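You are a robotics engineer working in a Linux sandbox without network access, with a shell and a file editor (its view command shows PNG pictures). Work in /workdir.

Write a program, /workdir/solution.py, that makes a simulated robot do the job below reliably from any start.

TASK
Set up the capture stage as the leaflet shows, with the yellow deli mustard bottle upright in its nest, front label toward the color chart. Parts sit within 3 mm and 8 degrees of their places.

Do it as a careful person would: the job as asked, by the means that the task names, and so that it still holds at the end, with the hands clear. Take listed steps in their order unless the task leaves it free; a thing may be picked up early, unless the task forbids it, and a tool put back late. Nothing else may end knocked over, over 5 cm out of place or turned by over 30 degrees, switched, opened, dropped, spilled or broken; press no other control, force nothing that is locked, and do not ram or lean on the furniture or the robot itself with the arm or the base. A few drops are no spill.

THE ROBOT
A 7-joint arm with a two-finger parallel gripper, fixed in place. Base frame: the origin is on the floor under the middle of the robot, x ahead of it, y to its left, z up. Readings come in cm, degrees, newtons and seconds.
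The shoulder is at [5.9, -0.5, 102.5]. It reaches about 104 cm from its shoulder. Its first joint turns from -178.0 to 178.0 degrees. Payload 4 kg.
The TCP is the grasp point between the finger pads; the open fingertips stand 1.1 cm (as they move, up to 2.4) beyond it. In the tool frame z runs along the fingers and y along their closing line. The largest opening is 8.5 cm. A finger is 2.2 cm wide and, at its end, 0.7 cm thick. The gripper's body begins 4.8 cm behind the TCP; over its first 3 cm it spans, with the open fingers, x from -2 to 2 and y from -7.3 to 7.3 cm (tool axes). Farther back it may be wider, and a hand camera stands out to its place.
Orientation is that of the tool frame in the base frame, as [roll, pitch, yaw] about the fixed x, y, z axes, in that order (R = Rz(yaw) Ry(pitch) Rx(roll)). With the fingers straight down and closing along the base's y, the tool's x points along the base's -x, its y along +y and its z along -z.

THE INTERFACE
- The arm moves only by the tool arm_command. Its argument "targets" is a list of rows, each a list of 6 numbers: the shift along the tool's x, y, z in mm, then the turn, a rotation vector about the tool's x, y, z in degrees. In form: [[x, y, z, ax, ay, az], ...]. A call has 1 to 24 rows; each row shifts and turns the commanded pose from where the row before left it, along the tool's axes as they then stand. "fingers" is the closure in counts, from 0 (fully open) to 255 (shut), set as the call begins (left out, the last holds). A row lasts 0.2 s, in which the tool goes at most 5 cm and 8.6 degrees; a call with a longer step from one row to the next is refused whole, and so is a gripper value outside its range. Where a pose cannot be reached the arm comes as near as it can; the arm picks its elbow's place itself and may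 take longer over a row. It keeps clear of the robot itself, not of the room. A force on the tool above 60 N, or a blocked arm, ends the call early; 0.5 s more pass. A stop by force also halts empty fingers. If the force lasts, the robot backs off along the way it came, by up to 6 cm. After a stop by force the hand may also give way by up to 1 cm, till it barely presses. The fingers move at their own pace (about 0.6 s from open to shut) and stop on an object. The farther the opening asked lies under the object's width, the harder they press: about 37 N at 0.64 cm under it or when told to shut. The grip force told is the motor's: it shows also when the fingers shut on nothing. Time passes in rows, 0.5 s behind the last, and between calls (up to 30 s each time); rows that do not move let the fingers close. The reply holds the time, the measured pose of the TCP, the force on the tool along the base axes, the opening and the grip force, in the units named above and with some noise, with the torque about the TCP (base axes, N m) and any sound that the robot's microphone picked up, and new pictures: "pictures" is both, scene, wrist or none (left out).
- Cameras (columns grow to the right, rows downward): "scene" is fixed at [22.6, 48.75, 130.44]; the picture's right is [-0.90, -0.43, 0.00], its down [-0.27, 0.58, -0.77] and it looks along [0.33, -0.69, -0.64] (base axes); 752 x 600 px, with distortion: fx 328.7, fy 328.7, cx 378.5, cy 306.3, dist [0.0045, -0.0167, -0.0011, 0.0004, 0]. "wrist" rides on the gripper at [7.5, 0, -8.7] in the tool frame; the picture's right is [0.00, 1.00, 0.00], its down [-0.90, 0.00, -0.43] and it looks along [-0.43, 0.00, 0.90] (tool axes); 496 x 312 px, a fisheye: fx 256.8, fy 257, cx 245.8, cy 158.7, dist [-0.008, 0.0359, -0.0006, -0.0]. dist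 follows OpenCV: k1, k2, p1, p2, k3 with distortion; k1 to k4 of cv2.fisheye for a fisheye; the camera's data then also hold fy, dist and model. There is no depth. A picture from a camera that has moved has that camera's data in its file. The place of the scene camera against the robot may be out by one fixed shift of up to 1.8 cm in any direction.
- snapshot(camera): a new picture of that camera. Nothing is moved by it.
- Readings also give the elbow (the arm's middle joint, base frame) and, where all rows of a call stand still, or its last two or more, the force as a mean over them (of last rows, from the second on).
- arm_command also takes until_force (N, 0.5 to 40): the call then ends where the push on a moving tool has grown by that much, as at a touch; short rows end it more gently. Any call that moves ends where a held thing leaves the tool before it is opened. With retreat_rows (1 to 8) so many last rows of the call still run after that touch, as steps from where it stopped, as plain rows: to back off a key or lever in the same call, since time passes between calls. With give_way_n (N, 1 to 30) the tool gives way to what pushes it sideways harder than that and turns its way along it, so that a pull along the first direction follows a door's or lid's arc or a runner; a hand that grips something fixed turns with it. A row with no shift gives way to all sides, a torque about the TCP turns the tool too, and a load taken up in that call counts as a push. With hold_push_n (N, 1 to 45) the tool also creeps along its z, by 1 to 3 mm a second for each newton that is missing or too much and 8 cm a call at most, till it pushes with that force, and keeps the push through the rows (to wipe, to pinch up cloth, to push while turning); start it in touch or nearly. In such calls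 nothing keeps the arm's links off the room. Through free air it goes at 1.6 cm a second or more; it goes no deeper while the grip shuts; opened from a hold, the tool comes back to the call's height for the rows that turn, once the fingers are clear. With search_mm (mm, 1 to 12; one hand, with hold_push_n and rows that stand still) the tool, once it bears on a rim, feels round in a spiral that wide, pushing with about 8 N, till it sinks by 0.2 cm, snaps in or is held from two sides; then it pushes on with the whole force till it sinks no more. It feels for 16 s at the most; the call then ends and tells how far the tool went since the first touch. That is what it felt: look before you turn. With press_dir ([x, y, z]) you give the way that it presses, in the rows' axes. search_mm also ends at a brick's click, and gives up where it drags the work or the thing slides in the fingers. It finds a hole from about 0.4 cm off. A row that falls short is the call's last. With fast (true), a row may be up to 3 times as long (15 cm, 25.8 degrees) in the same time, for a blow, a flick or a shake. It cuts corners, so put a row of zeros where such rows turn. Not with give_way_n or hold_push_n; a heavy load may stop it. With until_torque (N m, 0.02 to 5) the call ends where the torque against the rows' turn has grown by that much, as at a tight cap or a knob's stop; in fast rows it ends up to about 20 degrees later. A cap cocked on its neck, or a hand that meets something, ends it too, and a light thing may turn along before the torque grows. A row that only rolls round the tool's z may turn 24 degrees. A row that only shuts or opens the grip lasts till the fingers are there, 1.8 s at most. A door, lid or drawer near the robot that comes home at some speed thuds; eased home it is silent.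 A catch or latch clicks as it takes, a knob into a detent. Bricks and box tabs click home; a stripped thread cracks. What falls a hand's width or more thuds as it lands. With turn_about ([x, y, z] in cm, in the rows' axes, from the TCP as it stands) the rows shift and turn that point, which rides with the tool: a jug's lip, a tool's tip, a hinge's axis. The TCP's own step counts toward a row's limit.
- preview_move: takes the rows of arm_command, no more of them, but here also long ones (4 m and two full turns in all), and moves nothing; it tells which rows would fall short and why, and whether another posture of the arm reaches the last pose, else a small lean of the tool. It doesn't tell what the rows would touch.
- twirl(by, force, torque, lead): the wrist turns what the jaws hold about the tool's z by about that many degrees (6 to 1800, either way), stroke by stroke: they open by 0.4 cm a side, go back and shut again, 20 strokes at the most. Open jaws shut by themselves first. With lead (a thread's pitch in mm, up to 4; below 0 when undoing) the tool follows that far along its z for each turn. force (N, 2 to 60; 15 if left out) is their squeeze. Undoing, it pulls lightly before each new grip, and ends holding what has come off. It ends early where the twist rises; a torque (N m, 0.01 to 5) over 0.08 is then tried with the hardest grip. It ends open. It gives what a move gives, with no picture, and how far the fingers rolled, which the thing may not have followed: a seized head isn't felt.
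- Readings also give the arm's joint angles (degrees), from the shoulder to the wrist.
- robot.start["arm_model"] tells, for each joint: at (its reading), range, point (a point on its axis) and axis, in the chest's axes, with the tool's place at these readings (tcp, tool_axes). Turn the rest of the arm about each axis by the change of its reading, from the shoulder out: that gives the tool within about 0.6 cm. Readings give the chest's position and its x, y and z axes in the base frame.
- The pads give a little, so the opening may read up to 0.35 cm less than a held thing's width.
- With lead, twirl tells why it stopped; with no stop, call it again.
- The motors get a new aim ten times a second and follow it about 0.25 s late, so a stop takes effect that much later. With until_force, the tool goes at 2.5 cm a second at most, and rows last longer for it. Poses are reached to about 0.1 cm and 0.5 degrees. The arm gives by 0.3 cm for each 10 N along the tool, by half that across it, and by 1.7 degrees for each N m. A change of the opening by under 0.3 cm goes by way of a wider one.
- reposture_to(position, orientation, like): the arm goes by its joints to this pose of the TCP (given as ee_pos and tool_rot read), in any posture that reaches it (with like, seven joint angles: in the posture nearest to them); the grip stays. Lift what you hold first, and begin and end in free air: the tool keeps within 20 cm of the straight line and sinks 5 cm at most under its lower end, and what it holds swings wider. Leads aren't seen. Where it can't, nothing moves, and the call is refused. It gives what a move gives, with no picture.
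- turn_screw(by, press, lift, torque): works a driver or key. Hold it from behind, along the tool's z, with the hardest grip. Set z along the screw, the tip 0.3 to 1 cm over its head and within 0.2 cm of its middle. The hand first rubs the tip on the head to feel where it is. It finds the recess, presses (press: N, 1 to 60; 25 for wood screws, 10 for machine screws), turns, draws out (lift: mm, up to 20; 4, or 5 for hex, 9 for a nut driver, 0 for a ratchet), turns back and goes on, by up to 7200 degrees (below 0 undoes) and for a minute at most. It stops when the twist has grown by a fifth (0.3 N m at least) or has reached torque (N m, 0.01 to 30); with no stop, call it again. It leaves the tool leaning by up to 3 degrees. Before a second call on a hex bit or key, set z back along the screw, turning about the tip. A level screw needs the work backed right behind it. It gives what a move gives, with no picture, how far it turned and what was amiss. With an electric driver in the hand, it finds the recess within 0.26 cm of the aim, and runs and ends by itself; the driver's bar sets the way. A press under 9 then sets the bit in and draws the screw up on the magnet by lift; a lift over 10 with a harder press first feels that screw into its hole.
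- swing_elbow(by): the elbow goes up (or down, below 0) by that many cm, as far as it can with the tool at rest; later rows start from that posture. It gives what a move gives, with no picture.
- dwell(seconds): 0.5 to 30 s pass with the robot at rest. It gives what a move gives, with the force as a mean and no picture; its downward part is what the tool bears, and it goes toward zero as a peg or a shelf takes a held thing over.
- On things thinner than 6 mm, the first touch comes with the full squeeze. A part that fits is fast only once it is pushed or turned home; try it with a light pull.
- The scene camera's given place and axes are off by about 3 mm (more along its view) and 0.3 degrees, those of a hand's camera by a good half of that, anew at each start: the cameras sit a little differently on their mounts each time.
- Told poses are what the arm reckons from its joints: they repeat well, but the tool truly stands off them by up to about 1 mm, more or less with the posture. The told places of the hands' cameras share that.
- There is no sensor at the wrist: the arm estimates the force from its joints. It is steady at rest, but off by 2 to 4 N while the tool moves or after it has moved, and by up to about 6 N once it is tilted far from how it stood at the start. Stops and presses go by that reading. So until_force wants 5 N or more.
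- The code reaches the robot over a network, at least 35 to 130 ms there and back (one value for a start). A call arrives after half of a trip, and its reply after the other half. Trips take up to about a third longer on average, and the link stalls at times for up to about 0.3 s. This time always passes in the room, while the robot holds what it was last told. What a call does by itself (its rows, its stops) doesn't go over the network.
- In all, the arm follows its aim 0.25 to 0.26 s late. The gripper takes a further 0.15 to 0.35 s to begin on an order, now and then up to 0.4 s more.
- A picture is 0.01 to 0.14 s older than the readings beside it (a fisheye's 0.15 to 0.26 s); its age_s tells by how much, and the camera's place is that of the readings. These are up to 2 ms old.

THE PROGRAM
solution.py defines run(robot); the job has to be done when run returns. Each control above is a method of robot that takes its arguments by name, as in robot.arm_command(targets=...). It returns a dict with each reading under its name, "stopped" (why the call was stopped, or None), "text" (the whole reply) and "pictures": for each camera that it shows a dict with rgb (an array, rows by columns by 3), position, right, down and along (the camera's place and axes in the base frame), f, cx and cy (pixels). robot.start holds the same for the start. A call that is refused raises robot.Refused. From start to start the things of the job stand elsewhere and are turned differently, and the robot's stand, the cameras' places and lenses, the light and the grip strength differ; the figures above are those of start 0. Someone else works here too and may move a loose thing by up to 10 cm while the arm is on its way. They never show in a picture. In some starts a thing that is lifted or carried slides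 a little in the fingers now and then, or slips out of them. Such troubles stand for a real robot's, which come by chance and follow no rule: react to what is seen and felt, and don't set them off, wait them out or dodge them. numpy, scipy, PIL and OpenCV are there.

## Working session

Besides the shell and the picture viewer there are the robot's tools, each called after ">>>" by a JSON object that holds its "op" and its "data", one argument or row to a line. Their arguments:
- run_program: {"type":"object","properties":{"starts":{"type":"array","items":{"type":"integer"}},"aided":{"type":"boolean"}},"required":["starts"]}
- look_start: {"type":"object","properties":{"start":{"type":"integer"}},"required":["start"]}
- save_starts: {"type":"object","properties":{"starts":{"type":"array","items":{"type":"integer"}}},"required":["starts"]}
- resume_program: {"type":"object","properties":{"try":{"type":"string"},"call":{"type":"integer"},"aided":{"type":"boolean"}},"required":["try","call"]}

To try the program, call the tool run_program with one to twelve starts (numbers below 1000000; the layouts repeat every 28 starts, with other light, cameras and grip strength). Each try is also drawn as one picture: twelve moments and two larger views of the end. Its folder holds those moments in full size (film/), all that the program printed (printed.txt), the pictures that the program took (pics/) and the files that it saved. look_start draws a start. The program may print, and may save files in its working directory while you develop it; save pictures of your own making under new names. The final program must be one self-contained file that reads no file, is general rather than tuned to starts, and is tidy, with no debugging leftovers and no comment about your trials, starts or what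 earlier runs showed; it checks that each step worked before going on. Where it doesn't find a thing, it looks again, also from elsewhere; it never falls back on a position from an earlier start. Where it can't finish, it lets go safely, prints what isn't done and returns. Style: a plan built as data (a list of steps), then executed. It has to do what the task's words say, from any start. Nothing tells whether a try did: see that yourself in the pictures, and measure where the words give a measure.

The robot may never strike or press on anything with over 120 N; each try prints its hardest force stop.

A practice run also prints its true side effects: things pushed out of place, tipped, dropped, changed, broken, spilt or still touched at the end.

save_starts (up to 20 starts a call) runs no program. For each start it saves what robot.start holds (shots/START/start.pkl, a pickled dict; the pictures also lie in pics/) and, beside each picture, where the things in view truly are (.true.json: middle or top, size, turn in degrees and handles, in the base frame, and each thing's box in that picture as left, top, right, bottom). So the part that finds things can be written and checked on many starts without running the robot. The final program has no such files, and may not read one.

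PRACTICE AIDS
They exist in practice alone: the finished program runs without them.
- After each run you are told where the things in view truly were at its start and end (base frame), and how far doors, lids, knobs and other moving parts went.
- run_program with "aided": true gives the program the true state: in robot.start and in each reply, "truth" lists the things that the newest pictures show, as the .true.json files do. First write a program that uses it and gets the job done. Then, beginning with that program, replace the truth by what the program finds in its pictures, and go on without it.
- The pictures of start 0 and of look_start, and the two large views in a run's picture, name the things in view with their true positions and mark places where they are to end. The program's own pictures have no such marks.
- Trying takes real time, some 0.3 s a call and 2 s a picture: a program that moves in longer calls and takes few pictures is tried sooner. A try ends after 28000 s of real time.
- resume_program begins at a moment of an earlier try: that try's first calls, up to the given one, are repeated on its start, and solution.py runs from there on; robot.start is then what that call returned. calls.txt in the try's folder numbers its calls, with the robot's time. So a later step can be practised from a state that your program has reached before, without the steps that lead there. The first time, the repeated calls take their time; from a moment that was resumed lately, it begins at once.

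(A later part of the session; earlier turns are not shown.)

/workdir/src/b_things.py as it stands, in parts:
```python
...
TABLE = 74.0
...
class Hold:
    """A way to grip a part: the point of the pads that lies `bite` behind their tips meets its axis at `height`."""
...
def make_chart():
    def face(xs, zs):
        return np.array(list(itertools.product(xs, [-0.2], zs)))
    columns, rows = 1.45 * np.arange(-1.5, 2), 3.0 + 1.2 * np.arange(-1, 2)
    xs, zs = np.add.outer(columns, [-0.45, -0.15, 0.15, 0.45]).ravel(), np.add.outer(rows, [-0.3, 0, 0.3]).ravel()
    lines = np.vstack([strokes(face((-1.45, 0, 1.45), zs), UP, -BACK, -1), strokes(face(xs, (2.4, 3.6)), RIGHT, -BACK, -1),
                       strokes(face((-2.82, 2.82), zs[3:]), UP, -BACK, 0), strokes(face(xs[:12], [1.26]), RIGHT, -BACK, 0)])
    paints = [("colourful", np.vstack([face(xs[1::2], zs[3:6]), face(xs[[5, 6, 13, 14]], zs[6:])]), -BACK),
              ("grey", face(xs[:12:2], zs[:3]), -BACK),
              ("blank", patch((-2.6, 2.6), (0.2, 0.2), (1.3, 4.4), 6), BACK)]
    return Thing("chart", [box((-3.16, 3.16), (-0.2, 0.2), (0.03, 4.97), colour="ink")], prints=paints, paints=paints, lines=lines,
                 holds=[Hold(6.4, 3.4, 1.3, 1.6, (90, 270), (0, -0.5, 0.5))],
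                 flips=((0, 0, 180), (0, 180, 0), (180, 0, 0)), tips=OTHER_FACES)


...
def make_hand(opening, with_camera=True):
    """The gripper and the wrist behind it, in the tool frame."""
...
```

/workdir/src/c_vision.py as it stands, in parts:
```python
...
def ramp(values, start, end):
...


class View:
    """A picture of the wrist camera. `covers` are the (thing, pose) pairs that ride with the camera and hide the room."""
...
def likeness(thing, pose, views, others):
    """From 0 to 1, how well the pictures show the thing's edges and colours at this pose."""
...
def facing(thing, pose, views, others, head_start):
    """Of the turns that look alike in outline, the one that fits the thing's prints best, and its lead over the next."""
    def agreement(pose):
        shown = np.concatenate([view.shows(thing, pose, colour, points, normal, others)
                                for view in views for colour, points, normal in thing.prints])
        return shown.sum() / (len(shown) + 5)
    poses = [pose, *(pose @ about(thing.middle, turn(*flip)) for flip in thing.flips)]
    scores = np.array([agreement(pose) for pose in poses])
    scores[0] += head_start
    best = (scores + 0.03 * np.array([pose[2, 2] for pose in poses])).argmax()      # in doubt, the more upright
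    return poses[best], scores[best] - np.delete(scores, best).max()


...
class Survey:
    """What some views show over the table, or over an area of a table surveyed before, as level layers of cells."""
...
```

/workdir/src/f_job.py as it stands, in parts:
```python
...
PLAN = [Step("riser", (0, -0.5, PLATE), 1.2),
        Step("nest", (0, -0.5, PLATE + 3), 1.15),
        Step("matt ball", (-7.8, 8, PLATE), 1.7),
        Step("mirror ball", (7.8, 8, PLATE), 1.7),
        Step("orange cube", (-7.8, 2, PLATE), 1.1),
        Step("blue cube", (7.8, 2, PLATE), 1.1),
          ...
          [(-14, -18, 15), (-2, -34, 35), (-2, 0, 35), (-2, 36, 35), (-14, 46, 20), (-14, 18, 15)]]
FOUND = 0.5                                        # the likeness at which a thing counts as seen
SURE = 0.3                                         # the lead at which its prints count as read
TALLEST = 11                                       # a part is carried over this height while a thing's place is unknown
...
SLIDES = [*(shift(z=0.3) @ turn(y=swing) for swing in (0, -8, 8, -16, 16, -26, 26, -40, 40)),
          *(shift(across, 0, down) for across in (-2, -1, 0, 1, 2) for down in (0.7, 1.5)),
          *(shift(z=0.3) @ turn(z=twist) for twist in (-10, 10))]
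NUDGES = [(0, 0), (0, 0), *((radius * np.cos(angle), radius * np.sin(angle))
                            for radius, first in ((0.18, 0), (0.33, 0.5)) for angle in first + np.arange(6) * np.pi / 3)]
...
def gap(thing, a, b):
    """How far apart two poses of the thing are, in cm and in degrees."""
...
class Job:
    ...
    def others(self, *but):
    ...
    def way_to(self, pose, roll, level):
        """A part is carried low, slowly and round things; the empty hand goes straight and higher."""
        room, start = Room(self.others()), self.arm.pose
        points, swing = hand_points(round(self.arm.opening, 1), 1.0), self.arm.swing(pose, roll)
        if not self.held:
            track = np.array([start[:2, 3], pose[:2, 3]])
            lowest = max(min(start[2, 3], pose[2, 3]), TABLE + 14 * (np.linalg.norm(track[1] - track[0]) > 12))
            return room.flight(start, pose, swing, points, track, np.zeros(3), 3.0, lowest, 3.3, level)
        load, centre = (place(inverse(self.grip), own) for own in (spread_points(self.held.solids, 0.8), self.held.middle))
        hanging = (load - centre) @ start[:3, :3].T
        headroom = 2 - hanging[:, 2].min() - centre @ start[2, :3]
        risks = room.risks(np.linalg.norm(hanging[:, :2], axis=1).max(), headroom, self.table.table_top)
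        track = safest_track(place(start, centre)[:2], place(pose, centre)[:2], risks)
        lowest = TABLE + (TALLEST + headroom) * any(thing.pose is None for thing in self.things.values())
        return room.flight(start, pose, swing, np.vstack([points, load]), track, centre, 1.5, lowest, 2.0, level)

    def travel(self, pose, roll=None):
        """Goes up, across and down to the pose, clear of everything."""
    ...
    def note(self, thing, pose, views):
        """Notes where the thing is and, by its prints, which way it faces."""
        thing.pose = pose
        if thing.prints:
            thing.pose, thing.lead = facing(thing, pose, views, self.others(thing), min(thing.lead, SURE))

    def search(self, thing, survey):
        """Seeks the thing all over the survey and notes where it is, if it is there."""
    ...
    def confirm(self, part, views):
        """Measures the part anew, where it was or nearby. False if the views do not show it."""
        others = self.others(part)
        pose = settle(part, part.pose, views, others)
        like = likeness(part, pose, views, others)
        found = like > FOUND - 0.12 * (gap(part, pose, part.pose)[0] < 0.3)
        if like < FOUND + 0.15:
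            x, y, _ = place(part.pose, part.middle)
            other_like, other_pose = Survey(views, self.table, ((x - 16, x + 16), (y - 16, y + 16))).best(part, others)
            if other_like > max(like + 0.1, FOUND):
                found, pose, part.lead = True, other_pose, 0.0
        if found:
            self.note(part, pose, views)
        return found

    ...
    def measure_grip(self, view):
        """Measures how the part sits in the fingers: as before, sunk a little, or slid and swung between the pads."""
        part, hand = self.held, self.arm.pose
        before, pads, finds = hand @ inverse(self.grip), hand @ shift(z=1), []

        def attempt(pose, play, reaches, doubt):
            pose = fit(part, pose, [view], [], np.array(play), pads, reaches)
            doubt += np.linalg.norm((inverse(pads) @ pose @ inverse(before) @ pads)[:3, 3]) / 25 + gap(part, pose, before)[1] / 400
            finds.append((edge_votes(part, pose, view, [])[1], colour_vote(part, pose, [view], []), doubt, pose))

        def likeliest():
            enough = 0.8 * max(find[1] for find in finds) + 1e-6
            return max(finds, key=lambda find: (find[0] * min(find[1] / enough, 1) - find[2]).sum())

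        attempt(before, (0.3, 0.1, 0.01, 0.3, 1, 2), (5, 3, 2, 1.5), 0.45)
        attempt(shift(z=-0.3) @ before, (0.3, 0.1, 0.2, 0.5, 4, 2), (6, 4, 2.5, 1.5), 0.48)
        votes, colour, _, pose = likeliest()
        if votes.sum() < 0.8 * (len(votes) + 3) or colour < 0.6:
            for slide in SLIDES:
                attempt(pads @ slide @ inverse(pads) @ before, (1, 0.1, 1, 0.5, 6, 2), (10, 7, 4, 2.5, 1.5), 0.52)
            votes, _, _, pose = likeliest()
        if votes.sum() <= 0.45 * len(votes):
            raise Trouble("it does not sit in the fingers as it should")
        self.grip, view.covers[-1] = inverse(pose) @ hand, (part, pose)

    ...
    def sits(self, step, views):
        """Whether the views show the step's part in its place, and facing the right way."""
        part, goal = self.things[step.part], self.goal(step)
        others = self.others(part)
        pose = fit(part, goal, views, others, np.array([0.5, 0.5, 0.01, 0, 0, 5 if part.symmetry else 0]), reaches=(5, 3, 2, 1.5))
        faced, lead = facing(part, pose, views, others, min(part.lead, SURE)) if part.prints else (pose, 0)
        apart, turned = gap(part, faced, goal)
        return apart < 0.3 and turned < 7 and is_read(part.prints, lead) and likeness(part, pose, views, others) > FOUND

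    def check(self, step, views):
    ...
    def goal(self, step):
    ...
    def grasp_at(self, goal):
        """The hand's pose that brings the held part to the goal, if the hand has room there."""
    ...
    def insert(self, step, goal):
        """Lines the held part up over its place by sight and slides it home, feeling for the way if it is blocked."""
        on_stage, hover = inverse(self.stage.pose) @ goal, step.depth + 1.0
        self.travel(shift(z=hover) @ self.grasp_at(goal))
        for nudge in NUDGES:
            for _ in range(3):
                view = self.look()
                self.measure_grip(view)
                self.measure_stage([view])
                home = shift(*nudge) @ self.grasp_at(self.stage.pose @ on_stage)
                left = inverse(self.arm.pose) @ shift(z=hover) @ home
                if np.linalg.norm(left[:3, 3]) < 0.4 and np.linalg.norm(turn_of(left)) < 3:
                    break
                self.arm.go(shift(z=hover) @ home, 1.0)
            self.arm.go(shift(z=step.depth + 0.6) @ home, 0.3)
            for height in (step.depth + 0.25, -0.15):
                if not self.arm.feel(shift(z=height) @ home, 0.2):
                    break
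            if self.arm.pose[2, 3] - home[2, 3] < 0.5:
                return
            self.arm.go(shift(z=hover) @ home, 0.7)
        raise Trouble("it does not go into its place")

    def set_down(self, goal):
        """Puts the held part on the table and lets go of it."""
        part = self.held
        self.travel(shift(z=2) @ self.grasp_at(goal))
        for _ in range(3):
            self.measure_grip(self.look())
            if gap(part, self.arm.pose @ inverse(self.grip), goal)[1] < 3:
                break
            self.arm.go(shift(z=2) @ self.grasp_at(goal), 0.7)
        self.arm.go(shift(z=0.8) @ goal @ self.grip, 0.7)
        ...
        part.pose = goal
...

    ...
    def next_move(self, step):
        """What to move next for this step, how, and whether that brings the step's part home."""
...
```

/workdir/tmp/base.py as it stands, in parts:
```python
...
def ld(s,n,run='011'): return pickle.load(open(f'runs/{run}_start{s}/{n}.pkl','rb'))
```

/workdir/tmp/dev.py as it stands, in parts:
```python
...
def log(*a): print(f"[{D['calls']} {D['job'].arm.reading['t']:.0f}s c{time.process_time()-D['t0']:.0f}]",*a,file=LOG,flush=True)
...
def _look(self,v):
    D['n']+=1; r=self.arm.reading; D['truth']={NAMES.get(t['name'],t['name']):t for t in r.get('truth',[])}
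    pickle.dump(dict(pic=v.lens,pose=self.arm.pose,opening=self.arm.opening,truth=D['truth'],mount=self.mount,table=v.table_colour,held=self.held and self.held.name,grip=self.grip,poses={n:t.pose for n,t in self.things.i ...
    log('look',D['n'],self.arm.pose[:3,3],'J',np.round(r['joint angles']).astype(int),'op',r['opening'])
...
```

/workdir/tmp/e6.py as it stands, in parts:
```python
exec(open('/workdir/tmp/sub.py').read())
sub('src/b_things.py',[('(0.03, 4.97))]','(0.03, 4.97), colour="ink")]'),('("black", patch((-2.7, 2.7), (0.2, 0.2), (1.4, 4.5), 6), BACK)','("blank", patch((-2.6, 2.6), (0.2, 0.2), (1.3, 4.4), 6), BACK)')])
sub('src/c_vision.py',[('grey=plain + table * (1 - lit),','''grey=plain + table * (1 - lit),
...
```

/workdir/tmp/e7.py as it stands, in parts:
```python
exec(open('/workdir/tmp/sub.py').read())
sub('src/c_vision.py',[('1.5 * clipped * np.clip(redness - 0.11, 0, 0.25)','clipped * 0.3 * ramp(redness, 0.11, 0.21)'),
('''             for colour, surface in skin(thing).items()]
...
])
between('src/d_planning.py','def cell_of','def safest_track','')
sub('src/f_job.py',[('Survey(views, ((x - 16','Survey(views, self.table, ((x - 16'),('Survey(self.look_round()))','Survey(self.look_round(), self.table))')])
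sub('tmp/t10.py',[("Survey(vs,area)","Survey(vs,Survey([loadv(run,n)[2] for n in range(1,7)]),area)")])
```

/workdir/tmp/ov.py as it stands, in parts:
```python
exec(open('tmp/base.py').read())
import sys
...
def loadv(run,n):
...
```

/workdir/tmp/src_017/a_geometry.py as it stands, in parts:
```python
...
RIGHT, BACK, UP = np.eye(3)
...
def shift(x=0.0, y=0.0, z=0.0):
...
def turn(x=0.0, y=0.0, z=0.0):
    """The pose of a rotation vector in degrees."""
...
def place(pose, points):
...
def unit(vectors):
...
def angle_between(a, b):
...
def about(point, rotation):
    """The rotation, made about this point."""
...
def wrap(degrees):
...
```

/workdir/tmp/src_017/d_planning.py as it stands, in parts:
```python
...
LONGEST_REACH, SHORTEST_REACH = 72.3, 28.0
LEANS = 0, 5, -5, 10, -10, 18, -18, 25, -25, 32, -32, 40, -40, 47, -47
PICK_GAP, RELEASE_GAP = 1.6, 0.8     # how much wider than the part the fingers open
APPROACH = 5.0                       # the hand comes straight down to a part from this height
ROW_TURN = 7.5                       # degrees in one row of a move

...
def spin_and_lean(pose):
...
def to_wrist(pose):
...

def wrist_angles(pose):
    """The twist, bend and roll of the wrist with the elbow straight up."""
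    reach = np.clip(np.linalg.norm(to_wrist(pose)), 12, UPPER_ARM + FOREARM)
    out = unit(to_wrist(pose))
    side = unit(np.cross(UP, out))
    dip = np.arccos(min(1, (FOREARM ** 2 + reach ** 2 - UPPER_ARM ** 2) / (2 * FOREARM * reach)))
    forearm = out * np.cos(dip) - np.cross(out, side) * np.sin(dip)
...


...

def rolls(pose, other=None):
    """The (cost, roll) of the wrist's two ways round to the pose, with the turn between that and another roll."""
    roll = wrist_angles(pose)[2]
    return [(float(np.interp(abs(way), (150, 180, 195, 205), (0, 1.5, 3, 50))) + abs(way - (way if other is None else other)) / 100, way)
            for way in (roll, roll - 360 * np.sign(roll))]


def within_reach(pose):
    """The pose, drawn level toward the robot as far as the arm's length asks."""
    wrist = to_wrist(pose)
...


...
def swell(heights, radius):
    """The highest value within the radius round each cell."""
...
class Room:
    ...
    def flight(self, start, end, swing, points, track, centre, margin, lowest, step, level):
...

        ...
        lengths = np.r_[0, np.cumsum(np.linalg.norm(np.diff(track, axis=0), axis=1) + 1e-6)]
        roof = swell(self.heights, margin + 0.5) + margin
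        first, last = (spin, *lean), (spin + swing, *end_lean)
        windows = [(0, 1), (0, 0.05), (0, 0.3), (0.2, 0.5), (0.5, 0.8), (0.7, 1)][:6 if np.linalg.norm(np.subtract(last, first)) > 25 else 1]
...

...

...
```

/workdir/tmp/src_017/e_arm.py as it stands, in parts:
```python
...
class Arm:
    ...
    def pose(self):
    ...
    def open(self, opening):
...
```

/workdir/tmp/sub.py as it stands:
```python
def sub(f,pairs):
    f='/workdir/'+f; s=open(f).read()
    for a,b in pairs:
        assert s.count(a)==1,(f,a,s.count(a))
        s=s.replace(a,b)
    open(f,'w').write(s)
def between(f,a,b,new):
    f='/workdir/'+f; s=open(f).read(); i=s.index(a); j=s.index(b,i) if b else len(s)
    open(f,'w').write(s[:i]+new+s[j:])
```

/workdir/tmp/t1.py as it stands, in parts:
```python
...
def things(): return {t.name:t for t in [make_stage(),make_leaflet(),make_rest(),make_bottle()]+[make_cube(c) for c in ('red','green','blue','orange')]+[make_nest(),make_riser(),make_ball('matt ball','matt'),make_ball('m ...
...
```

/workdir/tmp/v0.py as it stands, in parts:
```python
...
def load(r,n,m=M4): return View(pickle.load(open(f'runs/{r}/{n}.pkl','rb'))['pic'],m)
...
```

```bash
cd /workdir && python3 tmp/sum.py 018 | cut -c1-900; sed -n '/MOVE chart/,$p' runs/018_start2/log.txt | cut -c1-230 | head -40; sed -n '/MOVE riser/,/SITS nest/p' runs/018_start25/log.txt | cut -c1-230 | head -70
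```

```text
018_start2 [546 1065s c103] END | 4:straighten; 176:slid green cube [2.  0.  1.7]; 236:lost chart; 244:lost chart; 282:chart Trouble('it slipped out of the grip'); 290:straighten; 315:chart Trouble('there is no way to grip it and bring it to its plac; 544:chart Trouble('chart: giving up')
018_start10 [352 609s c49] END | 80:slid matt ball [-0.3 -0.  -0.5]; 85:blocked matt ball 1.98; 113:blocked mirror ball 1.54; 115:slid mirror ball [ 0.2  0.  -0.4]; 139:orange cube Trouble('it slipped out of the grip'); 159:aside orange cube; 178:aside orange cube; 201:straighten; 242:slid blue cube [ 0.1 -0.   0.3]
018_start12 [269 486s c62] END | 137:straighten; 191:moved red cube 5
018_start15 [265 454s c29] END | 4:straighten; 231:straighten
018_start19 [277 470s c51] END | 23:straighten; 40:blocked riser 1.1; 220:straighten
018_start20 [265 443s c24] END | 
018_start23 [277 486s c50] END | 4:straighten; 49:moved nest 7; 117:NOSIT mirror ball; 121:NOSIT mirror ball
018_start25 [360 620s c46] END | 4:straighten; 35:slid riser [-0.1  0.   0.5]; 37:riser Trouble('it does not sit in the fingers as it should'); 39:slid riser [-1.2 -0.  -0.3]; 41:slid riser [-0.5  0.   0.3]; 92:moved nest 8; 92:nest Trouble('the fingers did not close on it as they should'); 137:aside mirror ball; 159:aside mirror ball; 228:straighten
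[267 458s c49] MOVE chart True cost 5.7 w 6.4 roll -159 spin -172->179 lean [  0. -10.]->[  0. -10.] [60.91 -6.63 74.9 ] -> [52.22 11.02 75.38]
[273 479s c49] look 59 [60.36 -6.76 83.8 ] J [  19   46   47   95  -48   51 -125] op 8.05
[273 479s c49] confirm chart True [60.98 -6.59 74.9 ] like 0.74 lead 1.12 err [-0.02  0.01 -0.  ] yaw 0.2 tilt 0.0/0
[275 482s c49]   feel True [ 0.06  0.02 -0.02] [0.18 0.13 0.29] F [0.6, 0.2, -1.0]
[276 483s c49]   feel True [-0.07 -0.01  0.03] [-0.4   0.04 -0.21] F [0.4, -1.4, 0.6]
[278 485s c49]   closed 6.41 29.6
[280 488s c49] look 60 [60.35 -6.68 81.01] J [  18   48   45   96  -51   48 -123] op 6.41
[280 488s c49]   grip True votes 0.95/226 in tool [-0.43  0.    1.56] err [0.03 0.01 0.05] yaw -0.0 tilt 0.1/0
[280 488s c49]   way 49 top 87.8 swing 351 strain 0.0 roll -160->157
[282 499s c49] EXC in command Trouble('it slipped out of the grip') t: 499.3 | ee_pos: [51.44, 10.99, 87.92] | tool_rot: [-179.7, 10.1, 179.7] | wrist_force: [1.2, -0.5, 1.0] | torque: [0.08, -0.1, -0.05] | opening: 0.0 | grip_for
[282 499s c49] >> lower_and_release 
[284 501s c49]   closed 0.0 21.9
[290 517s c50] straighten [4.4, -1.8, -18.5, 110.5, 7.8, 44.2, -17.2]
[290 517s c50] >> find chart
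[290 517s c50] >> inspect chart
[293 525s c50] look 61 [44.92 13.75 91.76] J [  9  18 -31 121  51  40  82] op 8.48
[296 536s c50] look 62 [48.26  4.19 91.72] J [  4  20  20 116 -44  47 -74] op 8.48
[298 542s c50] look 63 [49.13 10.99 93.3 ] J [ 18  18   2 109   4  42 -19] op 8.48
[298 542s c58] confirm chart True [46.29 11.42 74.19] like 0.75 lead 0.02 err [-0.08 -0.1  -0.01] yaw -179.6 tilt 69.0/111
[300 552s c58] look 64 [45.64 11.44 91.94] J [ 20  16   2 116   5  37 -23] op 8.48
[300 552s c58] confirm chart True [46.25 11.4  74.17] like 0.73 lead 0.03 err [-0.13 -0.11 -0.01] yaw -179.4 tilt 68.3/111
[302 558s c58] look 65 [41.32 13.98 90.33] J [ 16  16 -27 128  53  37  76] op 8.48
[302 558s c58] confirm chart True [46.27 11.42 74.18] like 0.79 lead 0.04 err [-0.12 -0.1   0.03] yaw -179.7 tilt 67.7/111
[305 570s c59] look 66 [44.67  4.72 90.4 ] J [ -8  17   5 123 -41  39 -75] op 8.48
[305 570s c59] confirm chart True [46.27 11.42 74.2 ] like 0.66 lead 0.04 err [-0.11 -0.1   0.04] yaw -179.9 tilt 67.9/111
[305 570s c59] >> find chart
[305 570s c59] >> inspect chart
[308 575s c59] look 67 [48.29 10.87 92.23] J [  32   26   26  100  -13   58 -122] op 8.48
[312 585s c60] look 68 [44.65 18.16 90.35] J [ 25  31 -26 103  41  64  48] op 8.48
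[315 591s c60] look 69 [49.12 11.59 92.24] J [ 8 26 -9 97  5 57  0] op 8.48
[315 591s c60] confirm chart True [46.3  11.43 74.2 ] like 0.81 lead 0.07 err [-0.07 -0.09  0.01] yaw -179.7 tilt 68.6/111
[315 591s c60] EXC in next_move Trouble('there is no way to grip it and bring it to its place') t: 591.3 | ee_pos: [49.12, 11.59, 92.24] | tool_rot: [179.9, 0.1, 20.2] | wrist_force: [0.7, -0.4, -1.3] | mean force: [0.62, -0.48, -
[315 591s c60] >> look_again 
[319 598s c60] look 70 [ 44.18  42.92 107.11] J [ 46  22 -14  80  23  59 -45] op 8.48
[321 601s c60] look 71 [ 54.07  30.9  107.07] J [ 39  13  -3 102  38  32 -54] op 8.48
[323 605s c60] look 72 [ 53.96  -9.15 107.12] J [  6   0  22 118 -20  22  27] op 8.48
[325 608s c60] look 73 [ 43.93 -21.05 107.01] J [ -4   1  32 107 -13  50  30] op 8.48
[327 611s c61] look 74 [ 44.09  10.86 106.94] J [ 16  -4  -4 112   7  48 -16] op 8.48
[329 620s c63] look 75 [48.1  11.56 92.2 ] J [ -2  27 -25  98  13  57 132] op 8.48
[329 620s c63] confirm chart True [46.31 11.38 74.24] like 0.89 lead 0.07 err [-0.06 -0.14  0.04] yaw -179.8 tilt 68.8/111
[21 64s c22] MOVE riser True cost 0.1 w 4.6 roll 68 spin 31->85 lean [0. 0.]->[ 0. -0.] [ 45.7  -29.77  74.  ] -> [61.43  7.99 75.4 ]
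[25 74s c22] look 9 [ 45.69 -29.74  81.83] J [-39  40  -4  94   4  46  65] op 6.21
[25 74s c23] confirm riser True [ 45.66 -29.8   74.  ] like 0.77 lead 0.00 err [ 0.06 -0.    0.1 ] yaw -0.5 tilt 0.0/0
[27 78s c23]   feel True [ 0.07 -0.11 -0.1 ] [-0.29  0.29 -0.12] F [0.1, -1.0, -0.8]
[28 79s c23]   feel True [-0.    0.08 -0.02] [-0.21 -0.24 -0.12] F [-0.6, -0.7, -0.7]
[30 81s c23]   closed 4.6 34.2
[32 84s c23] look 10 [ 45.66 -29.78  79.05] J [-39  43  -3  95   3  42  65] op 4.6
[32 84s c23]   grip True votes 0.82/301 in tool [-0.22  0.05  0.9 ] err [-0.1  -0.13 -0.15] yaw -0.4 tilt 0.4/0
[32 84s c23]   way 23 top 82.5 swing 54 strain 0.0 roll 68->77
[35 91s c23] look 11 [61.46  8.52 80.87] J [ -1  49 -16  79  14  54  66] op 4.6
[35 91s c23]   grip True votes 0.46/279 in tool [-0.27  0.1   1.44] err [0.23 1.76 0.03] yaw -0.9 tilt 5.7/42
[35 91s c23]   stage [61.96  7.92 74.  ] -95.43
[37 93s c23] look 12 [61.35  8.15 80.99] J [ -6  48 -20  82  11  50  71] op 4.6
[37 93s c24] EXC in measure_grip Trouble('it does not sit in the fingers as it should') t: 93.4 | ee_pos: [61.35, 8.15, 80.99] | tool_rot: [179.4, -6.5, 85.5] | wrist_force: [-3.1, -5.8, 1.9] | mean force: [-3.05, -5.75, 1.95] | t
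[37 93s c24] >> put_away 
[37 93s c24] >> set_down 
[37 93s c24]   way 19 top 83.0 swing -24 strain 0.0 roll 86->99
[39 99s c24] look 13 [ 52.08 -23.53  79.05] J [-41  46 -16  91   6  44  87] op 4.6
[39 99s c25]   grip True votes 0.50/262 in tool [-1.52  0.06  1.16] err [0.3  0.34 0.31] yaw -0.7 tilt 15.2/36
[41 102s c25] look 14 [ 52.44 -23.2   79.69] J [-55  51 -27  89  -2  46  99] op 4.6
[41 102s c25]   grip True votes 0.88/246 in tool [-2.05  0.06  1.44] err [ 0.04 -0.11 -0.02] yaw -0.5 tilt 21.5/21
[43 105s c25] look 15 [ 52.16 -23.51  80.59] J [-70  62 -38  82 -10  56 114] op 4.6
[43 105s c25]   grip True votes 0.89/248 in tool [-2.08  0.03  1.44] err [ 0.06 -0.06 -0.09] yaw -0.8 tilt 0.3/0
[45 108s c25]   feel True [ 0.09 -0.03  0.08] [ 0.05  0.07 -0.28] F [-0.1, -1.8, 2.7]
[49 114s c25] look 16 [ 52.22 -23.54  83.33] J [-70  60 -39  83 -11  58 112] op 6.23
[49 114s c25] confirm riser True [ 52.07 -24.01  74.  ] like 0.72 lead 0.00 err [ 0.07 -0.01  0.1 ] yaw 0.8 tilt 0.0/0
[49 114s c26] MOVE riser True cost 0.1 w 4.6 roll 88 spin 61->85 lean [ 0. -0.]->[ 0. -0.] [ 52.07 -24.01  74.  ] -> [61.46  7.97 75.4 ]
[53 118s c26] look 17 [ 52.1  -23.99  81.76] J [-36  44 -14  88  12  50  79] op 6.23
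[53 118s c26] confirm riser True [ 52.13 -24.01  74.  ] like 0.74 lead 0.00 err [ 0.13 -0.01  0.1 ] yaw 0.0 tilt 0.0/0
[55 122s c26]   feel True [-0.04 -0.08  0.01] [ 0.01  0.22 -0.01] F [-1.2, -1.0, -1.1]
[56 123s c26]   feel True [ 0.06  0.02 -0.02] [ 0.01  0.22 -0.01] F [-0.1, -0.4, -0.5]
[58 125s c26]   closed 4.6 35.0
[60 128s c26] look 18 [ 52.13 -23.95  78.94] J [-35  46 -13  90  13  45  77] op 4.6
[60 128s c26]   grip True votes 0.84/311 in tool [-0.18  0.06  0.85] err [-0.01 -0.13 -0.11] yaw 0.1 tilt 0.1/0
[60 128s c26]   way 19 top 82.9 swing 24 strain 0.0 roll 88->76
[63 134s c26] look 19 [61.39  8.05 80.58] J [ -1  50 -18  79  17  54  64] op 4.6
[63 134s c26]   grip True votes 0.85/306 in tool [-0.17  0.09  0.85] err [ 0.06 -0.13 -0.07] yaw 0.6 tilt 0.5/0
[63 134s c26]   stage [61.96  7.93 74.  ] -95.43
[65 137s c26]   feel True [ 0.01  0.01 -0.03] [-0.24 -0.14  0.04] F [-0.9, -0.8, -1.7]
[66 139s c26]   feel True [ 0.01 -0.08  0.  ] [0.18 0.02 0.04] F [-0.8, -1.8, -3.1]
[70 143s c26] look 20 [61.41  8.11 83.17] J [ -2  47 -19  79  16  56  64] op 5.45
[70 143s c26] SITS riser True [0.07 0.16] like 0.76 err [ 0.07 -0.02  0.1 ] yaw 0.6 tilt 0.0/0
[70 143s c26] MOVE nest True cost 6.8 w 5.2 roll 149 spin 91->85 lean [-0. 32.]->[ 0. 32.] [ 45.26 -11.61  74.  ] -> [61.47  7.98 78.4 ]
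[76 152s c26] look 21 [ 45.27 -12.32  81.45] J [-58  51 -36  96   0  56 120] op 6.83
[76 152s c26] confirm nest True [ 45.27 -11.7   74.  ] like 0.80 lead 0.00 err [0.07 0.   0.05] yaw 0.5 tilt 0.0/0
[78 155s c26]   feel True [ 0.   -0.05 -0.03] [-0.3  -0.    0.15] F [0.0, -1.5, -0.8]
[79 156s c26]   feel True [0.   0.05 0.04] [ 0.2   0.09 -0.39] F [-0.7, -1.3, -0.9]
[81 159s c26]   closed 0.0 21.6
[84 163s c26] >> find nest
[84 163s c26] >> inspect nest
[88 168s c27] look 22 [ 44.94 -11.12  92.59] J [-43  26 -37 104  18  56 119] op 8.51
[90 174s c27] look 23 [ 52.62 -14.38  90.79] J [-17  50   2  60  -2  95  -1] op 8.51
[92 179s c27] look 24 [ 41.35 -18.46  90.83] J [-32  27  20 107 -36  63 -48] op 8.51
[92 179s c28] confirm nest True [ 45.  -19.6  74. ] like 0.76 lead 0.00 err [-0.    0.    0.05] yaw 0.0 tilt 0.0/0
[92 179s c28] confirm red cube True [47.05  1.74 74.  ] like 0.83 lead 0.83 err [ 0.05 -0.06 -0.  ] yaw -0.5 tilt 0.0/0
[92 179s c28] EXC in pick Trouble('the fingers did not close on it as they should') t: 179.1 | ee_pos: [41.35, -18.46, 90.83] | tool_rot: [179.5, 25.0, -120.1] | wrist_force: [-0.6, -1.0, -0.2] | mean force: [-0.43, -0.85, -0.33] 
[92 179s c28] MOVE nest True cost 1.8 w 5.2 roll -80 spin -94->-95 lean [0. 5.]->[-0.  5.] [ 45.  -19.6  74. ] -> [61.47  7.98 78.4 ]
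[96 185s c28] look 25 [ 45.04 -19.45  81.41] J [ -5  36  26 110 -16  37 -55] op 6.83
[96 185s c28] confirm nest True [ 44.98 -19.51  74.  ] like 0.69 lead 0.00 err [-0.02  0.09  0.05] yaw 0.1 tilt 0.0/0
[98 188s c28]   feel True [ 0.01  0.06 -0.05] [ 0.11  0.19 -0.15] F [0.0, -0.9, -0.2]
[99 189s c28]   feel True [ 0.05 -0.05  0.04] [ 0.18 -0.31  0.29] F [0.2, -1.5, -0.5]
[101 192s c28]   closed 5.2 34.6
[103 194s c28] look 26 [ 45.03 -19.41  78.61] J [ -8  39  23 111 -18  32 -52] op 5.2
[103 194s c29]   grip True votes 0.78/309 in tool [-0.02  0.02  0.98] err [ 0.01  0.13 -0.07] yaw 0.3 tilt 0.1/0
[103 194s c29]   way 18 top 83.6 swing -2 strain 0.0 roll -77->-109
[107 202s c29] look 27 [61.49  8.01 83.07] J [ 26  48  28  79 -19  58 -91] op 5.2
[107 202s c30]   grip True votes 0.75/309 in tool [-0.03 -0.    0.98] err [-0.    0.06 -0.11] yaw -0.3 tilt 0.2/0
[107 202s c31]   stage [61.91  8.01 73.99] -95.41
[109 206s c31]   feel True [ 0.02  0.07 -0.03] [ 0.05 -0.16  0.13] F [-0.6, -0.4, -2.0]
[110 208s c31]   feel True [0.03 0.03 0.03] [ 0.05 -0.16  0.13] F [-0.1, -1.2, 0.0]
```

View /workdir/runs/018_start2/film.png

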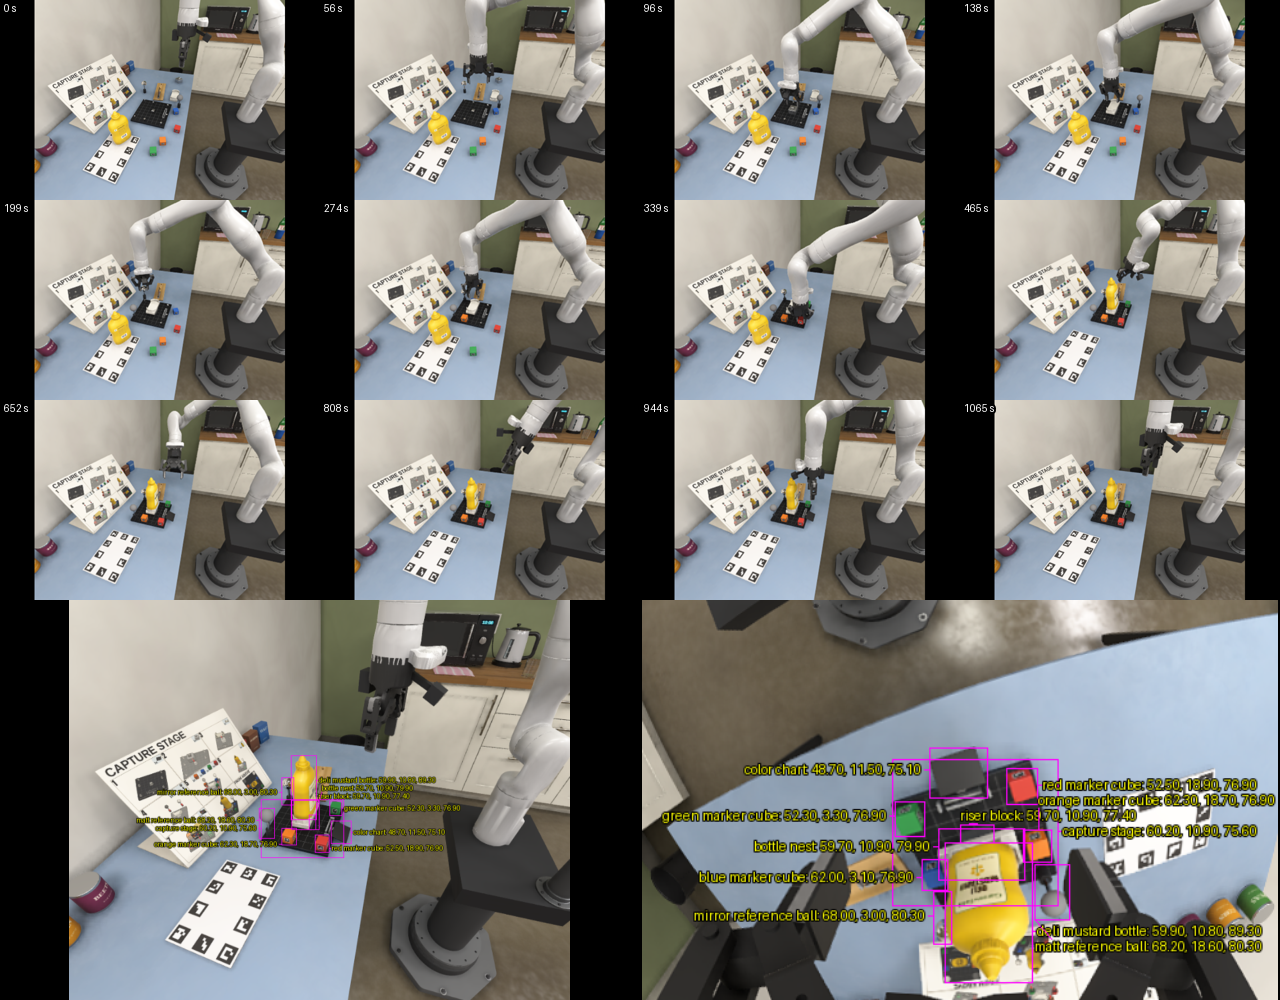

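```bash
cd /workdir && for r in runs/018_start*; do echo $r; sed -n '/MOVE chart/,$p' $r/log.txt | grep -m5 'MOVE\|way\|look' | cut -c1-130; done 2>&1 | head -50; sed -n '/MOVE green/,/SITS green/p' runs/018_start2/log.txt | grep -v 'feel' | cut -c1-170; sed -n '/MOVE mirror/,/MOVE orange/p' runs/018_start23/log.txt | grep 'SITS\|look' | cut -c1-170
```

```text
runs/018_start10
[319 552s c46] MOVE chart True cost 2.2 w 6.4 roll 158 spin 169->174 lean [  0. -18.]->[  0. -18.] [67.78  0.83 74.9 ] -> [54.85 2
[325 561s c47] look 65 [67.66  0.87 83.76] J [-13  46 -28  87  41  39 135] op 8.06
[332 570s c47] look 66 [67.78  0.88 81.03] J [-13  49 -27  88  43  36 135] op 6.38
[332 570s c47]   way 24 top 81.9 swing 4 strain 0.0 roll 161->121
[335 578s c47] look 67 [54.65 24.43 81.24] J [ 19  42 -21 100  47  35 102] op 6.38
runs/018_start12
[235 427s c59] MOVE chart True cost 3.0 w 6.4 roll 165 spin 174->-176 lean [ -0. -10.]->[  0. -10.] [59.39  4.15 74.9 ] -> [43.94 
[242 439s c59] look 46 [58.81  4.26 83.85] J [-12  40 -28  97  32  41 143] op 8.01
[249 448s c60] look 47 [58.64  4.18 81.02] J [-13  43 -28  98  35  37 145] op 6.4
[249 448s c60]   way 18 top 87.1 swing 4 strain 0.0 roll 173->139
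[252 455s c60] look 48 [43.32 22.45 81.24] J [ 17  35 -25 115  40  30 112] op 6.4
runs/018_start15
[234 400s c26] MOVE chart True cost 2.6 w 6.4 roll 166 spin 179->177 lean [ -0. -10.]->[  0. -10.] [62.95  9.18 74.9 ] -> [52.19 2
[238 405s c26] look 46 [62.27  9.19 83.81] J [-10  46 -34  88  37  47 141] op 8.07
[245 415s c26] look 47 [62.41  9.13 81.02] J [ -9  48 -33  89  40  43 139] op 6.4
[245 415s c26]   way 23 top 85.8 swing -3 strain 0.0 roll 167->133
[248 422s c26] look 48 [51.55 27.73 81.37] J [ 18  44 -28  96  40  43 111] op 6.4
runs/018_start19
[242 411s c48] MOVE chart True cost 5.1 w 6.4 roll 189 spin -179->178 lean [ -0. -10.]->[  0. -10.] [61.42 -5.18 74.9 ] -> [47.96 
[249 423s c48] look 47 [60.8  -5.17 83.8 ] J [-31  47 -42  92  42  46 154] op 8.04
[256 432s c48] look 48 [60.95 -5.14 81.  ] J [-30  49 -41  93  44  43 153] op 6.41
[256 432s c48]   way 18 top 87.9 swing -5 strain 0.0 roll 191->150
[260 440s c48] look 49 [47.27 12.84 81.32] J [ -4  36 -35 116  48  33 113] op 6.41
runs/018_start2
[267 458s c49] MOVE chart True cost 5.7 w 6.4 roll -159 spin -172->179 lean [  0. -10.]->[  0. -10.] [60.91 -6.63 74.9 ] -> [52.22
[273 479s c49] look 59 [60.36 -6.76 83.8 ] J [  19   46   47   95  -48   51 -125] op 8.05
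[280 488s c49] look 60 [60.35 -6.68 81.01] J [  18   48   45   96  -51   48 -123] op 6.41
[280 488s c49]   way 49 top 87.8 swing 351 strain 0.0 roll -160->157
[293 525s c50] look 61 [44.92 13.75 91.76] J [  9  18 -31 121  51  40  82] op 8.48
runs/018_start20
[231 378s c22] MOVE chart True cost 4.5 w 6.4 roll -165 spin 179->-178 lean [ -0. -10.]->[ -0. -10.] [ 71.37 -14.81  74.9 ] -> [57
[237 389s c22] look 45 [ 70.78 -14.74  83.69] J [  -5   53   20   65  -22   56 -154] op 8.05
[244 398s c22] look 46 [ 70.84 -14.77  81.09] J [  -5   55   19   67  -23   53 -152] op 6.4
[244 398s c22]   way 23 top 87.8 swing 2 strain 0.0 roll -165->-186
[247 406s c22] look 47 [56.64  5.69 81.36] J [  26   39   28  104  -32   34 -156] op 6.4
runs/018_start23
[244 424s c47] MOVE chart True cost 5.8 w 6.4 roll 195 spin 179->177 lean [ -0. -10.]->[  0. -10.] [ 66.52 -13.15  74.9 ] -> [55.8
[250 440s c47] look 49 [ 66.52 -13.16  83.84] J [-36  56 -48  76  45  57 163] op 8.04
[257 449s c47] look 50 [ 66.42 -13.2   80.99] J [-36  58 -46  77  47  54 162] op 6.39
[257 449s c47]   way 17 top 88.7 swing -3 strain 0.0 roll 195->161
[260 455s c47] look 51 [55.79  9.45 81.28] J [-13  45 -41 101  49  43 124] op 6.39
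runs/018_start25
[327 556s c43] MOVE chart True cost 5.2 w 6.4 roll 195 spin 180->175 lean [ -0. -10.]->[  0. -10.] [ 63.05 -11.    74.9 ] -> [54.1
[333 571s c43] look 67 [ 62.51 -11.05  83.86] J [-34  48 -39  86  36  48 165] op 8.07
[340 581s c43] look 68 [ 62.41 -11.    80.97] J [-33  50 -37  88  39  44 163] op 6.39
[340 581s c43]   way 22 top 85.8 swing -5 strain 0.0 roll 195->157
[343 588s c43] look 69 [53.39  8.6  81.29] J [ -8  39 -30 108  41  34 126] op 6.39
[161 274s c31] MOVE green cube True cost 0.4 w 3.0 roll 77 spin 108->89 lean [0. 5.]->[0. 5.] [51.52 35.62 74.  ] -> [52.06  3.27 75.39]
[166 285s c31] look 33 [51.5  35.48 82.  ] J [ 30  48 -11  77   4  53  69] op 4.61
[166 285s c31] confirm green cube True [51.57 35.57 74.  ] like 0.93 lead 0.98 err [-0.03 -0.13 -0.  ] yaw -0.1 tilt 0.0/0
[171 291s c31]   closed 3.01 29.7
[173 293s c31] look 34 [51.62 35.45 79.15] J [ 29  51 -11  78   5  50  70] op 3.01
[173 293s c31]   grip True votes 0.98/72 in tool [-0.05 -0.02  1.51] err [-0.02 -0.18 -0.05] yaw -0.0 tilt 0.5/0
[173 293s c31]   way 18 top 83.2 swing -20 strain 0.0 roll 77->95
[176 300s c31] look 35 [52.08  3.23 80.52] J [ -6  39 -10 102   1  39  86] op 3.01
[176 300s c31]   grip True votes 0.98/86 in tool [ 1.99 -0.02  3.2 ] err [-0.09 -0.18  0.02] yaw 0.7 tilt 0.9/1
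[176 300s c32]   stage [60.07 10.8  73.98] -90.76
[178 302s c32] look 36 [52.17  0.9  81.97] J [ -9  37 -10 101   2  42  89] op 3.01
[178 302s c32]   grip True votes 0.99/86 in tool [ 2.   -0.02  3.17] err [-0.03 -0.14 -0.03] yaw 0.0 tilt 1.0/1
[178 302s c32]   stage [60.08 10.81 73.98] -90.79
[185 311s c32] look 37 [52.18  0.92 84.8 ] J [ -9  34 -10 100   2  46  88] op 3.8
[185 311s c32] SITS green cube True [0.02 0.33] like 0.88 err [-0.12 -0.18 -0.02] yaw 0.2 tilt 0.0/0
[100 195s c37] look 22 [79.55 -9.59 87.81] J [-13  59 -25  48  34  62 140] op 5.44
[107 204s c37] look 23 [79.43 -9.44 84.87] J [-13  60 -24  50  34  59 138] op 3.76
[110 208s c37] look 24 [71.14  0.89 86.92] J [-10  48 -27  76  36  48 134] op 3.76
[117 218s c37] look 25 [70.98  1.09 89.03] J [-11  46 -28  75  35  50 135] op 4.64
[117 218s c37] SITS mirror ball False [0.03 0.  ] like 0.48 err [-0.05 -0.03  0.01] yaw 0.0 tilt 0.0/0
[121 222s c38] look 26 [66.48  2.65 96.69] J [-11  38 -31  75  30  61 136] op 8.52
[121 222s c38] SITS mirror ball False [0.05 0.  ] like 0.46 err [-0.04 -0.02  0.01] yaw 0.0 tilt 0.0/0
[124 233s c38] look 27 [69.96 -6.66 95.53] J [-14  52  10  46 -33  87 -76] op 8.52
[124 233s c38] SITS mirror ball True [0.07 0.  ] like 0.61 err [-0.02 -0.03  0.  ] yaw 0.0 tilt 0.0/0
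```

```bash
cd /workdir && python3 - <<'E'
exec(open('tmp/sub.py').read())
sub('src/d_planning.py',[('''def wrist_angles(pose):
    """The twist, bend and roll of the wrist with the elbow straight up."""''','''def wrist_angles(pose, swivel=0.0):
    """The twist, bend and roll of the wrist with the elbow straight up, or swung aside by `swivel` degrees."""'''),
('''    side = unit(np.cross(UP, out))
''','''    side = turn(*swivel * out)[:3, :3] @ unit(np.cross(UP, out))
''')])
E
cat > tmp/t15.py <<'E'
exec(open('tmp/base.py').read())
import re
rows=[]
for f in glob.glob('runs/01[678]_start*/log.txt'):
    for l in open(f):
        m=re.search(r'look (\d+) .* J \[(.*?)\]',l)
        if not m: continue
        J=np.array(m.group(2).split(),float)
        if abs(J[6])<125: continue
        P=pickle.load(open(f.replace('log.txt',f'v{m.group(1)}.pkl'),'rb'))['pose']
        r=J[6]+wrap(wrist_angles(P)[2]-J[6]); S=np.arange(-80,81,1.); e=[abs(wrap(wrist_angles(P,s)[2]-J[6]))+abs(wrist_angles(P,s)[1]-J[5]) for s in S]
        rows.append((round(abs(r)),int(abs(J[6])),int(J[2]*np.sign(J[6])),int(S[np.argmin(e)]*np.sign(J[6])),round(min(e),1),round(np.linalg.norm(to_wrist(P))),int(J[5])))
rows=sorted(set(rows))[::-1]
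print('roll J7 J3 swivel err reach bend')
for r in rows[:40]: print(*r)
E
python3 tmp/t15.py
```

```text
roll J7 J3 swivel err reach bend
195 163 -37 28 0.7 53 44
195 162 -46 38 0.6 57 54
194 165 -39 28 0.4 54 48
194 163 -48 38 0.3 58 57
193 152 -42 28 0.6 47 40
192 154 -45 29 0.5 48 44
191 153 -41 30 0.7 51 43
189 154 -42 30 0.7 51 46
187 156 -28 19 0.7 46 34
186 158 -32 20 0.7 47 39
181 174 -22 18 0.8 69 86
181 173 -25 21 0.6 69 86
181 159 -32 24 0.5 57 51
181 152 -33 21 0.6 48 39
181 142 -58 46 1.0 56 60
180 150 -30 20 0.7 47 37
179 140 -56 45 0.5 55 58
173 145 -28 19 0.3 48 37
167 141 -34 24 0.3 53 47
167 139 -33 24 0.5 52 43
166 154 -20 16 0.2 62 56
166 143 -28 18 0.2 49 41
165 152 -19 17 0.1 62 53
164 137 -51 23 0.5 48 45
164 132 -53 42 0.3 57 67
163 130 -44 28 0.6 46 49
163 129 -52 42 1.0 57 64
161 135 -27 20 0.7 53 36
161 127 -41 27 0.6 45 45
161 127 -43 28 0.3 47 46
160 135 -28 20 0.2 53 39
160 125 -47 33 0.5 51 51
158 150 -49 6 1.0 41 40
158 139 -39 35 0.3 65 66
158 137 -42 38 0.1 65 67
157 138 -37 33 0.2 65 63
157 138 -63 14 0.3 42 44
157 128 -33 20 0.8 44 38
157 126 -30 19 0.6 44 34
156 142 -35 31 0.4 67 80
```

```bash
cd /workdir && python3 - <<'E'
exec(open('tmp/sub.py').read())
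between('src/d_planning.py','def rolls(pose','def within_reach','''def rolls(pose, other=None):
    """The (cost, roll) of the wrist's two ways round to the pose, with the turn between that and another roll."""
    roll = wrist_angles(pose)[2]
    limit = ROLL_LIMIT + min(abs(wrap(wrist_angles(pose, swivel)[2] - roll)) for swivel in (-SWIVEL, SWIVEL))
    return [(2.5 * ramp(abs(way), 150, 200) + 50 * ramp(abs(way), limit - 8, limit + 2)
             + (0 if other is None else abs(way - other) / 100), way) for way in (roll, roll - 360 * np.sign(roll))]


''')
sub('src/d_planning.py',[('''LEANS = 0,''','''ROLL_LIMIT, SWIVEL = 175, 38          # the wrist rolls this far, and farther as the elbow swings aside by this much
LEANS = 0,'''),
('''        roof = swell(self.heights, margin + 0.5) + margin
''','''        roof = swell(self.heights + SAG * (self.heights > TABLE + 0.5), margin + 0.5) + margin
'''),
('''ROW_TURN = 7.5 ''','''SAG = 1.1                            # room over the things for a part that sinks in the fingers
ROW_TURN = 7.5 '''),
])
sub('src/b_things.py',[('''                 holds=[Hold(6.4, 3.4, 1.3, 1.6, (90, 270), (0, -0.5, 0.5))],
''','''                 holds=[Hold(6.4, 3.4, 1.3, 1.6, (90, 270), (0, -0.5, 0.5)),
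                        *(Hold(6.4, height, 0.25, 0.3, (90, 270), cost=2) for height in (1.5, 2.7, 3.9))],
''')])
sub('src/c_vision.py',[('''    best = (scores + 0.03 * np.array([pose[2, 2] for pose in poses])).argmax()      # in doubt, the more upright
''','''    before = np.diag([0, 0, 2]) if thing.pose is None else thing.pose[:3, :3]
    best = (scores + [0.02 * np.sum(pose[:3, :3] * before) for pose in poses]).argmax()
'''),
('''    """Of the turns that look alike in outline, the one that fits the thing's prints best, and its lead over the next."""
''','''    """Of the turns that look alike in outline, the one that fits the thing's prints best, and its lead over the next.

    In doubt it is the one nearest to how the thing was before, or else the most upright."""
''')])
sub('src/f_job.py',[('''        thing.pose = pose
        if thing.prints:
            thing.pose, thing.lead = facing(thing, pose, views, self.others(thing), min(thing.lead, SURE))
''','''        if thing.prints:
            pose, thing.lead = facing(thing, pose, views, self.others(thing), min(thing.lead, SURE))
        thing.pose = pose
'''),
('''FOUND = 0.5                                        # the likeness at which a thing counts as seen
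''','''FOUND, STILL_THERE = 0.5, 0.4                      # the likeness at which a thing counts as seen: anywhere, or where expected
'''),
('''like > FOUND - 0.12 * (gap(part, pose, part.pose)[0] < 0.3)''','''like > (STILL_THERE if gap(part, pose, part.pose)[0] < 0.3 else FOUND)'''),
('''likeness(part, pose, views, others) > FOUND
''','''likeness(part, pose, views, others) > STILL_THERE
'''),
('''np.zeros(3), 3.0, lowest, 3.3, level)''','''np.zeros(3), 2.5, lowest, 3.3, level)'''),
('''        self.travel(shift(z=hover) @ self.grasp_at(goal))
''','''        self.travel(shift(z=hover + 1.5) @ self.grasp_at(goal))
'''),
('''goal)[1] < 3:
                break''','''goal)[1] < 1.5:
                break'''),
('''          *(shift(across, 0, down) for across in (-2, -1, 0, 1, 2) for down in (0.7, 1.5)),
''','''          *(shift(across, 0, down) for across in (-2, -1, 0, 1, 2) for down in (0.7, 1.5)),
          *(shift(side * across, 0, 1) @ turn(y=side * swing) for side in (-1, 1) for across in (1, 2) for swing in (-40, -20, 20, 40)),
'''),
('''votes.sum() <= 0.45 * len(votes)''','''votes.sum() <= 0.52 * len(votes)'''),
])
E
cat >> tmp/dev.py <<'E'
#RESUME
_init=Job.__init__
def _resume(self,robot):
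    _init(self,robot)
    if not globals().get('RESUME'): return
    run,n,lost=RESUME; ld=lambda k: pickle.load(open(f'/workdir/runs/{run}/v{k}.pkl','rb'))
    def vw(d): return View(d['pic'],d['mount'],[(make_hand(round(d['opening'],1),False),d['pose'])],d['table'])
    d=ld(n); self.mount,self.table_colour=d['mount'],d['table']; self.table=Survey([vw(ld(k)) for k in range(1,7)]) if not globals().get('BASE') else Survey([vw(pickle.load(open(f'/workdir/runs/{BASE}/v{k}.pkl','rb'))) for k in range(1,7)])
    for k,p in d['poses'].items(): self.things[k].pose,self.things[k].lead=p,d.get('leads',{}).get(k,SURE*(k!=lost))
    self.seated={self.things[k] for k in d['seated']}; D['calls']=d['call']
    if lost:
        first=[1]; _eh=self.empty_hand
        self.empty_hand=lambda: self.things[lost] if first and first.pop() else _eh()
Job.__init__=_resume
E
sed -i "s/seated=\[t.name for t in self.seated\],call=/seated=[t.name for t in self.seated],leads={n:t.lead for n,t in self.things.items()},call=/" tmp/dev.py
cat > tmp/t16.py <<'E'
# usage: RUN n part -> plans next move offline from the state saved with view n
exec(open('tmp/ov.py').read().split("if __name__")[0])
np.set_printoptions(suppress=True,precision=1,linewidth=200)
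run,n,name=sys.argv[1:4]; d,J,v=loadv(run,n); J.table=Survey([loadv(run,k)[2] for k in range(1,7)]); J.seated={J.things[k] for k in d['seated']}
step=[s for s in PLAN if s.part.startswith(name)][0]; t=J.things[step.part]; J.find=lambda p:None
if len(sys.argv)>4: t.pose=t.pose@about(t.middle,turn(*eval(sys.argv[4])))
for _ in range(5):
    t0=time.time(); p,m,final=J.next_move(step); a=spin_and_lean(p.pose@m.grip); b=spin_and_lean(m.goal@m.grip)
    print(p.name,final,f'cost {m.cost:.1f} w {m.width} roll {m.roll:.0f} spin {a[0]:.0f}->{b[0]:.0f} lean {a[1]}->{b[1]} tilt {angle_between(p.pose[:3,2],UP):.0f}->{angle_between(m.goal[:3,2],UP):.0f}',place(p.pose,p.middle),'->',place(m.goal,p.middle),'grip',m.grip[:3,3],f'{time.time()-t0:.1f}s')
    p.pose=m.goal
    if final: break
E
python3 tmp/t16.py 018_start2 69 chart; python3 tmp/t16.py 018_start2 69 chart 0,180,0; head -5 runs/018_start2/calls.txt; sed -n 290,294p runs/018_start2/calls.txt | cut -c1-150
```

```text
1 1.1 s arm_command
2 10.1 s reposture_to
3 11.7 s arm_command
4 14.3 s reposture_to
5 15.1 s arm_command
290 516.8 s reposture_to
291 522.3 s arm_command
292 523.8 s arm_command
293 524.6 s arm_command
294 530.3 s arm_commandTraceback (most recent call last):
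  File "/workdir/tmp/t16.py", line 8, in <module>
    t0=time.time(); p,m,final=J.next_move(step); a=spin_and_lean(p.pose@m.grip); b=spin_and_lean(m.goal@m.grip)
                              ~~~~~~~~~~~^^^^^^
  File "src/f_job.py", line 484, in next_move
    raise Trouble("there is no way to grip it and bring it to its place")
Trouble: there is no way to grip it and bring it to its place
Traceback (most recent call last):
  File "/workdir/tmp/t16.py", line 8, in <module>
    t0=time.time(); p,m,final=J.next_move(step); a=spin_and_lean(p.pose@m.grip); b=spin_and_lean(m.goal@m.grip)
                              ~~~~~~~~~~~^^^^^^
  File "src/f_job.py", line 484, in next_move
    raise Trouble("there is no way to grip it and bring it to its place")
Trouble: there is no way to grip it and bring it to its place
```

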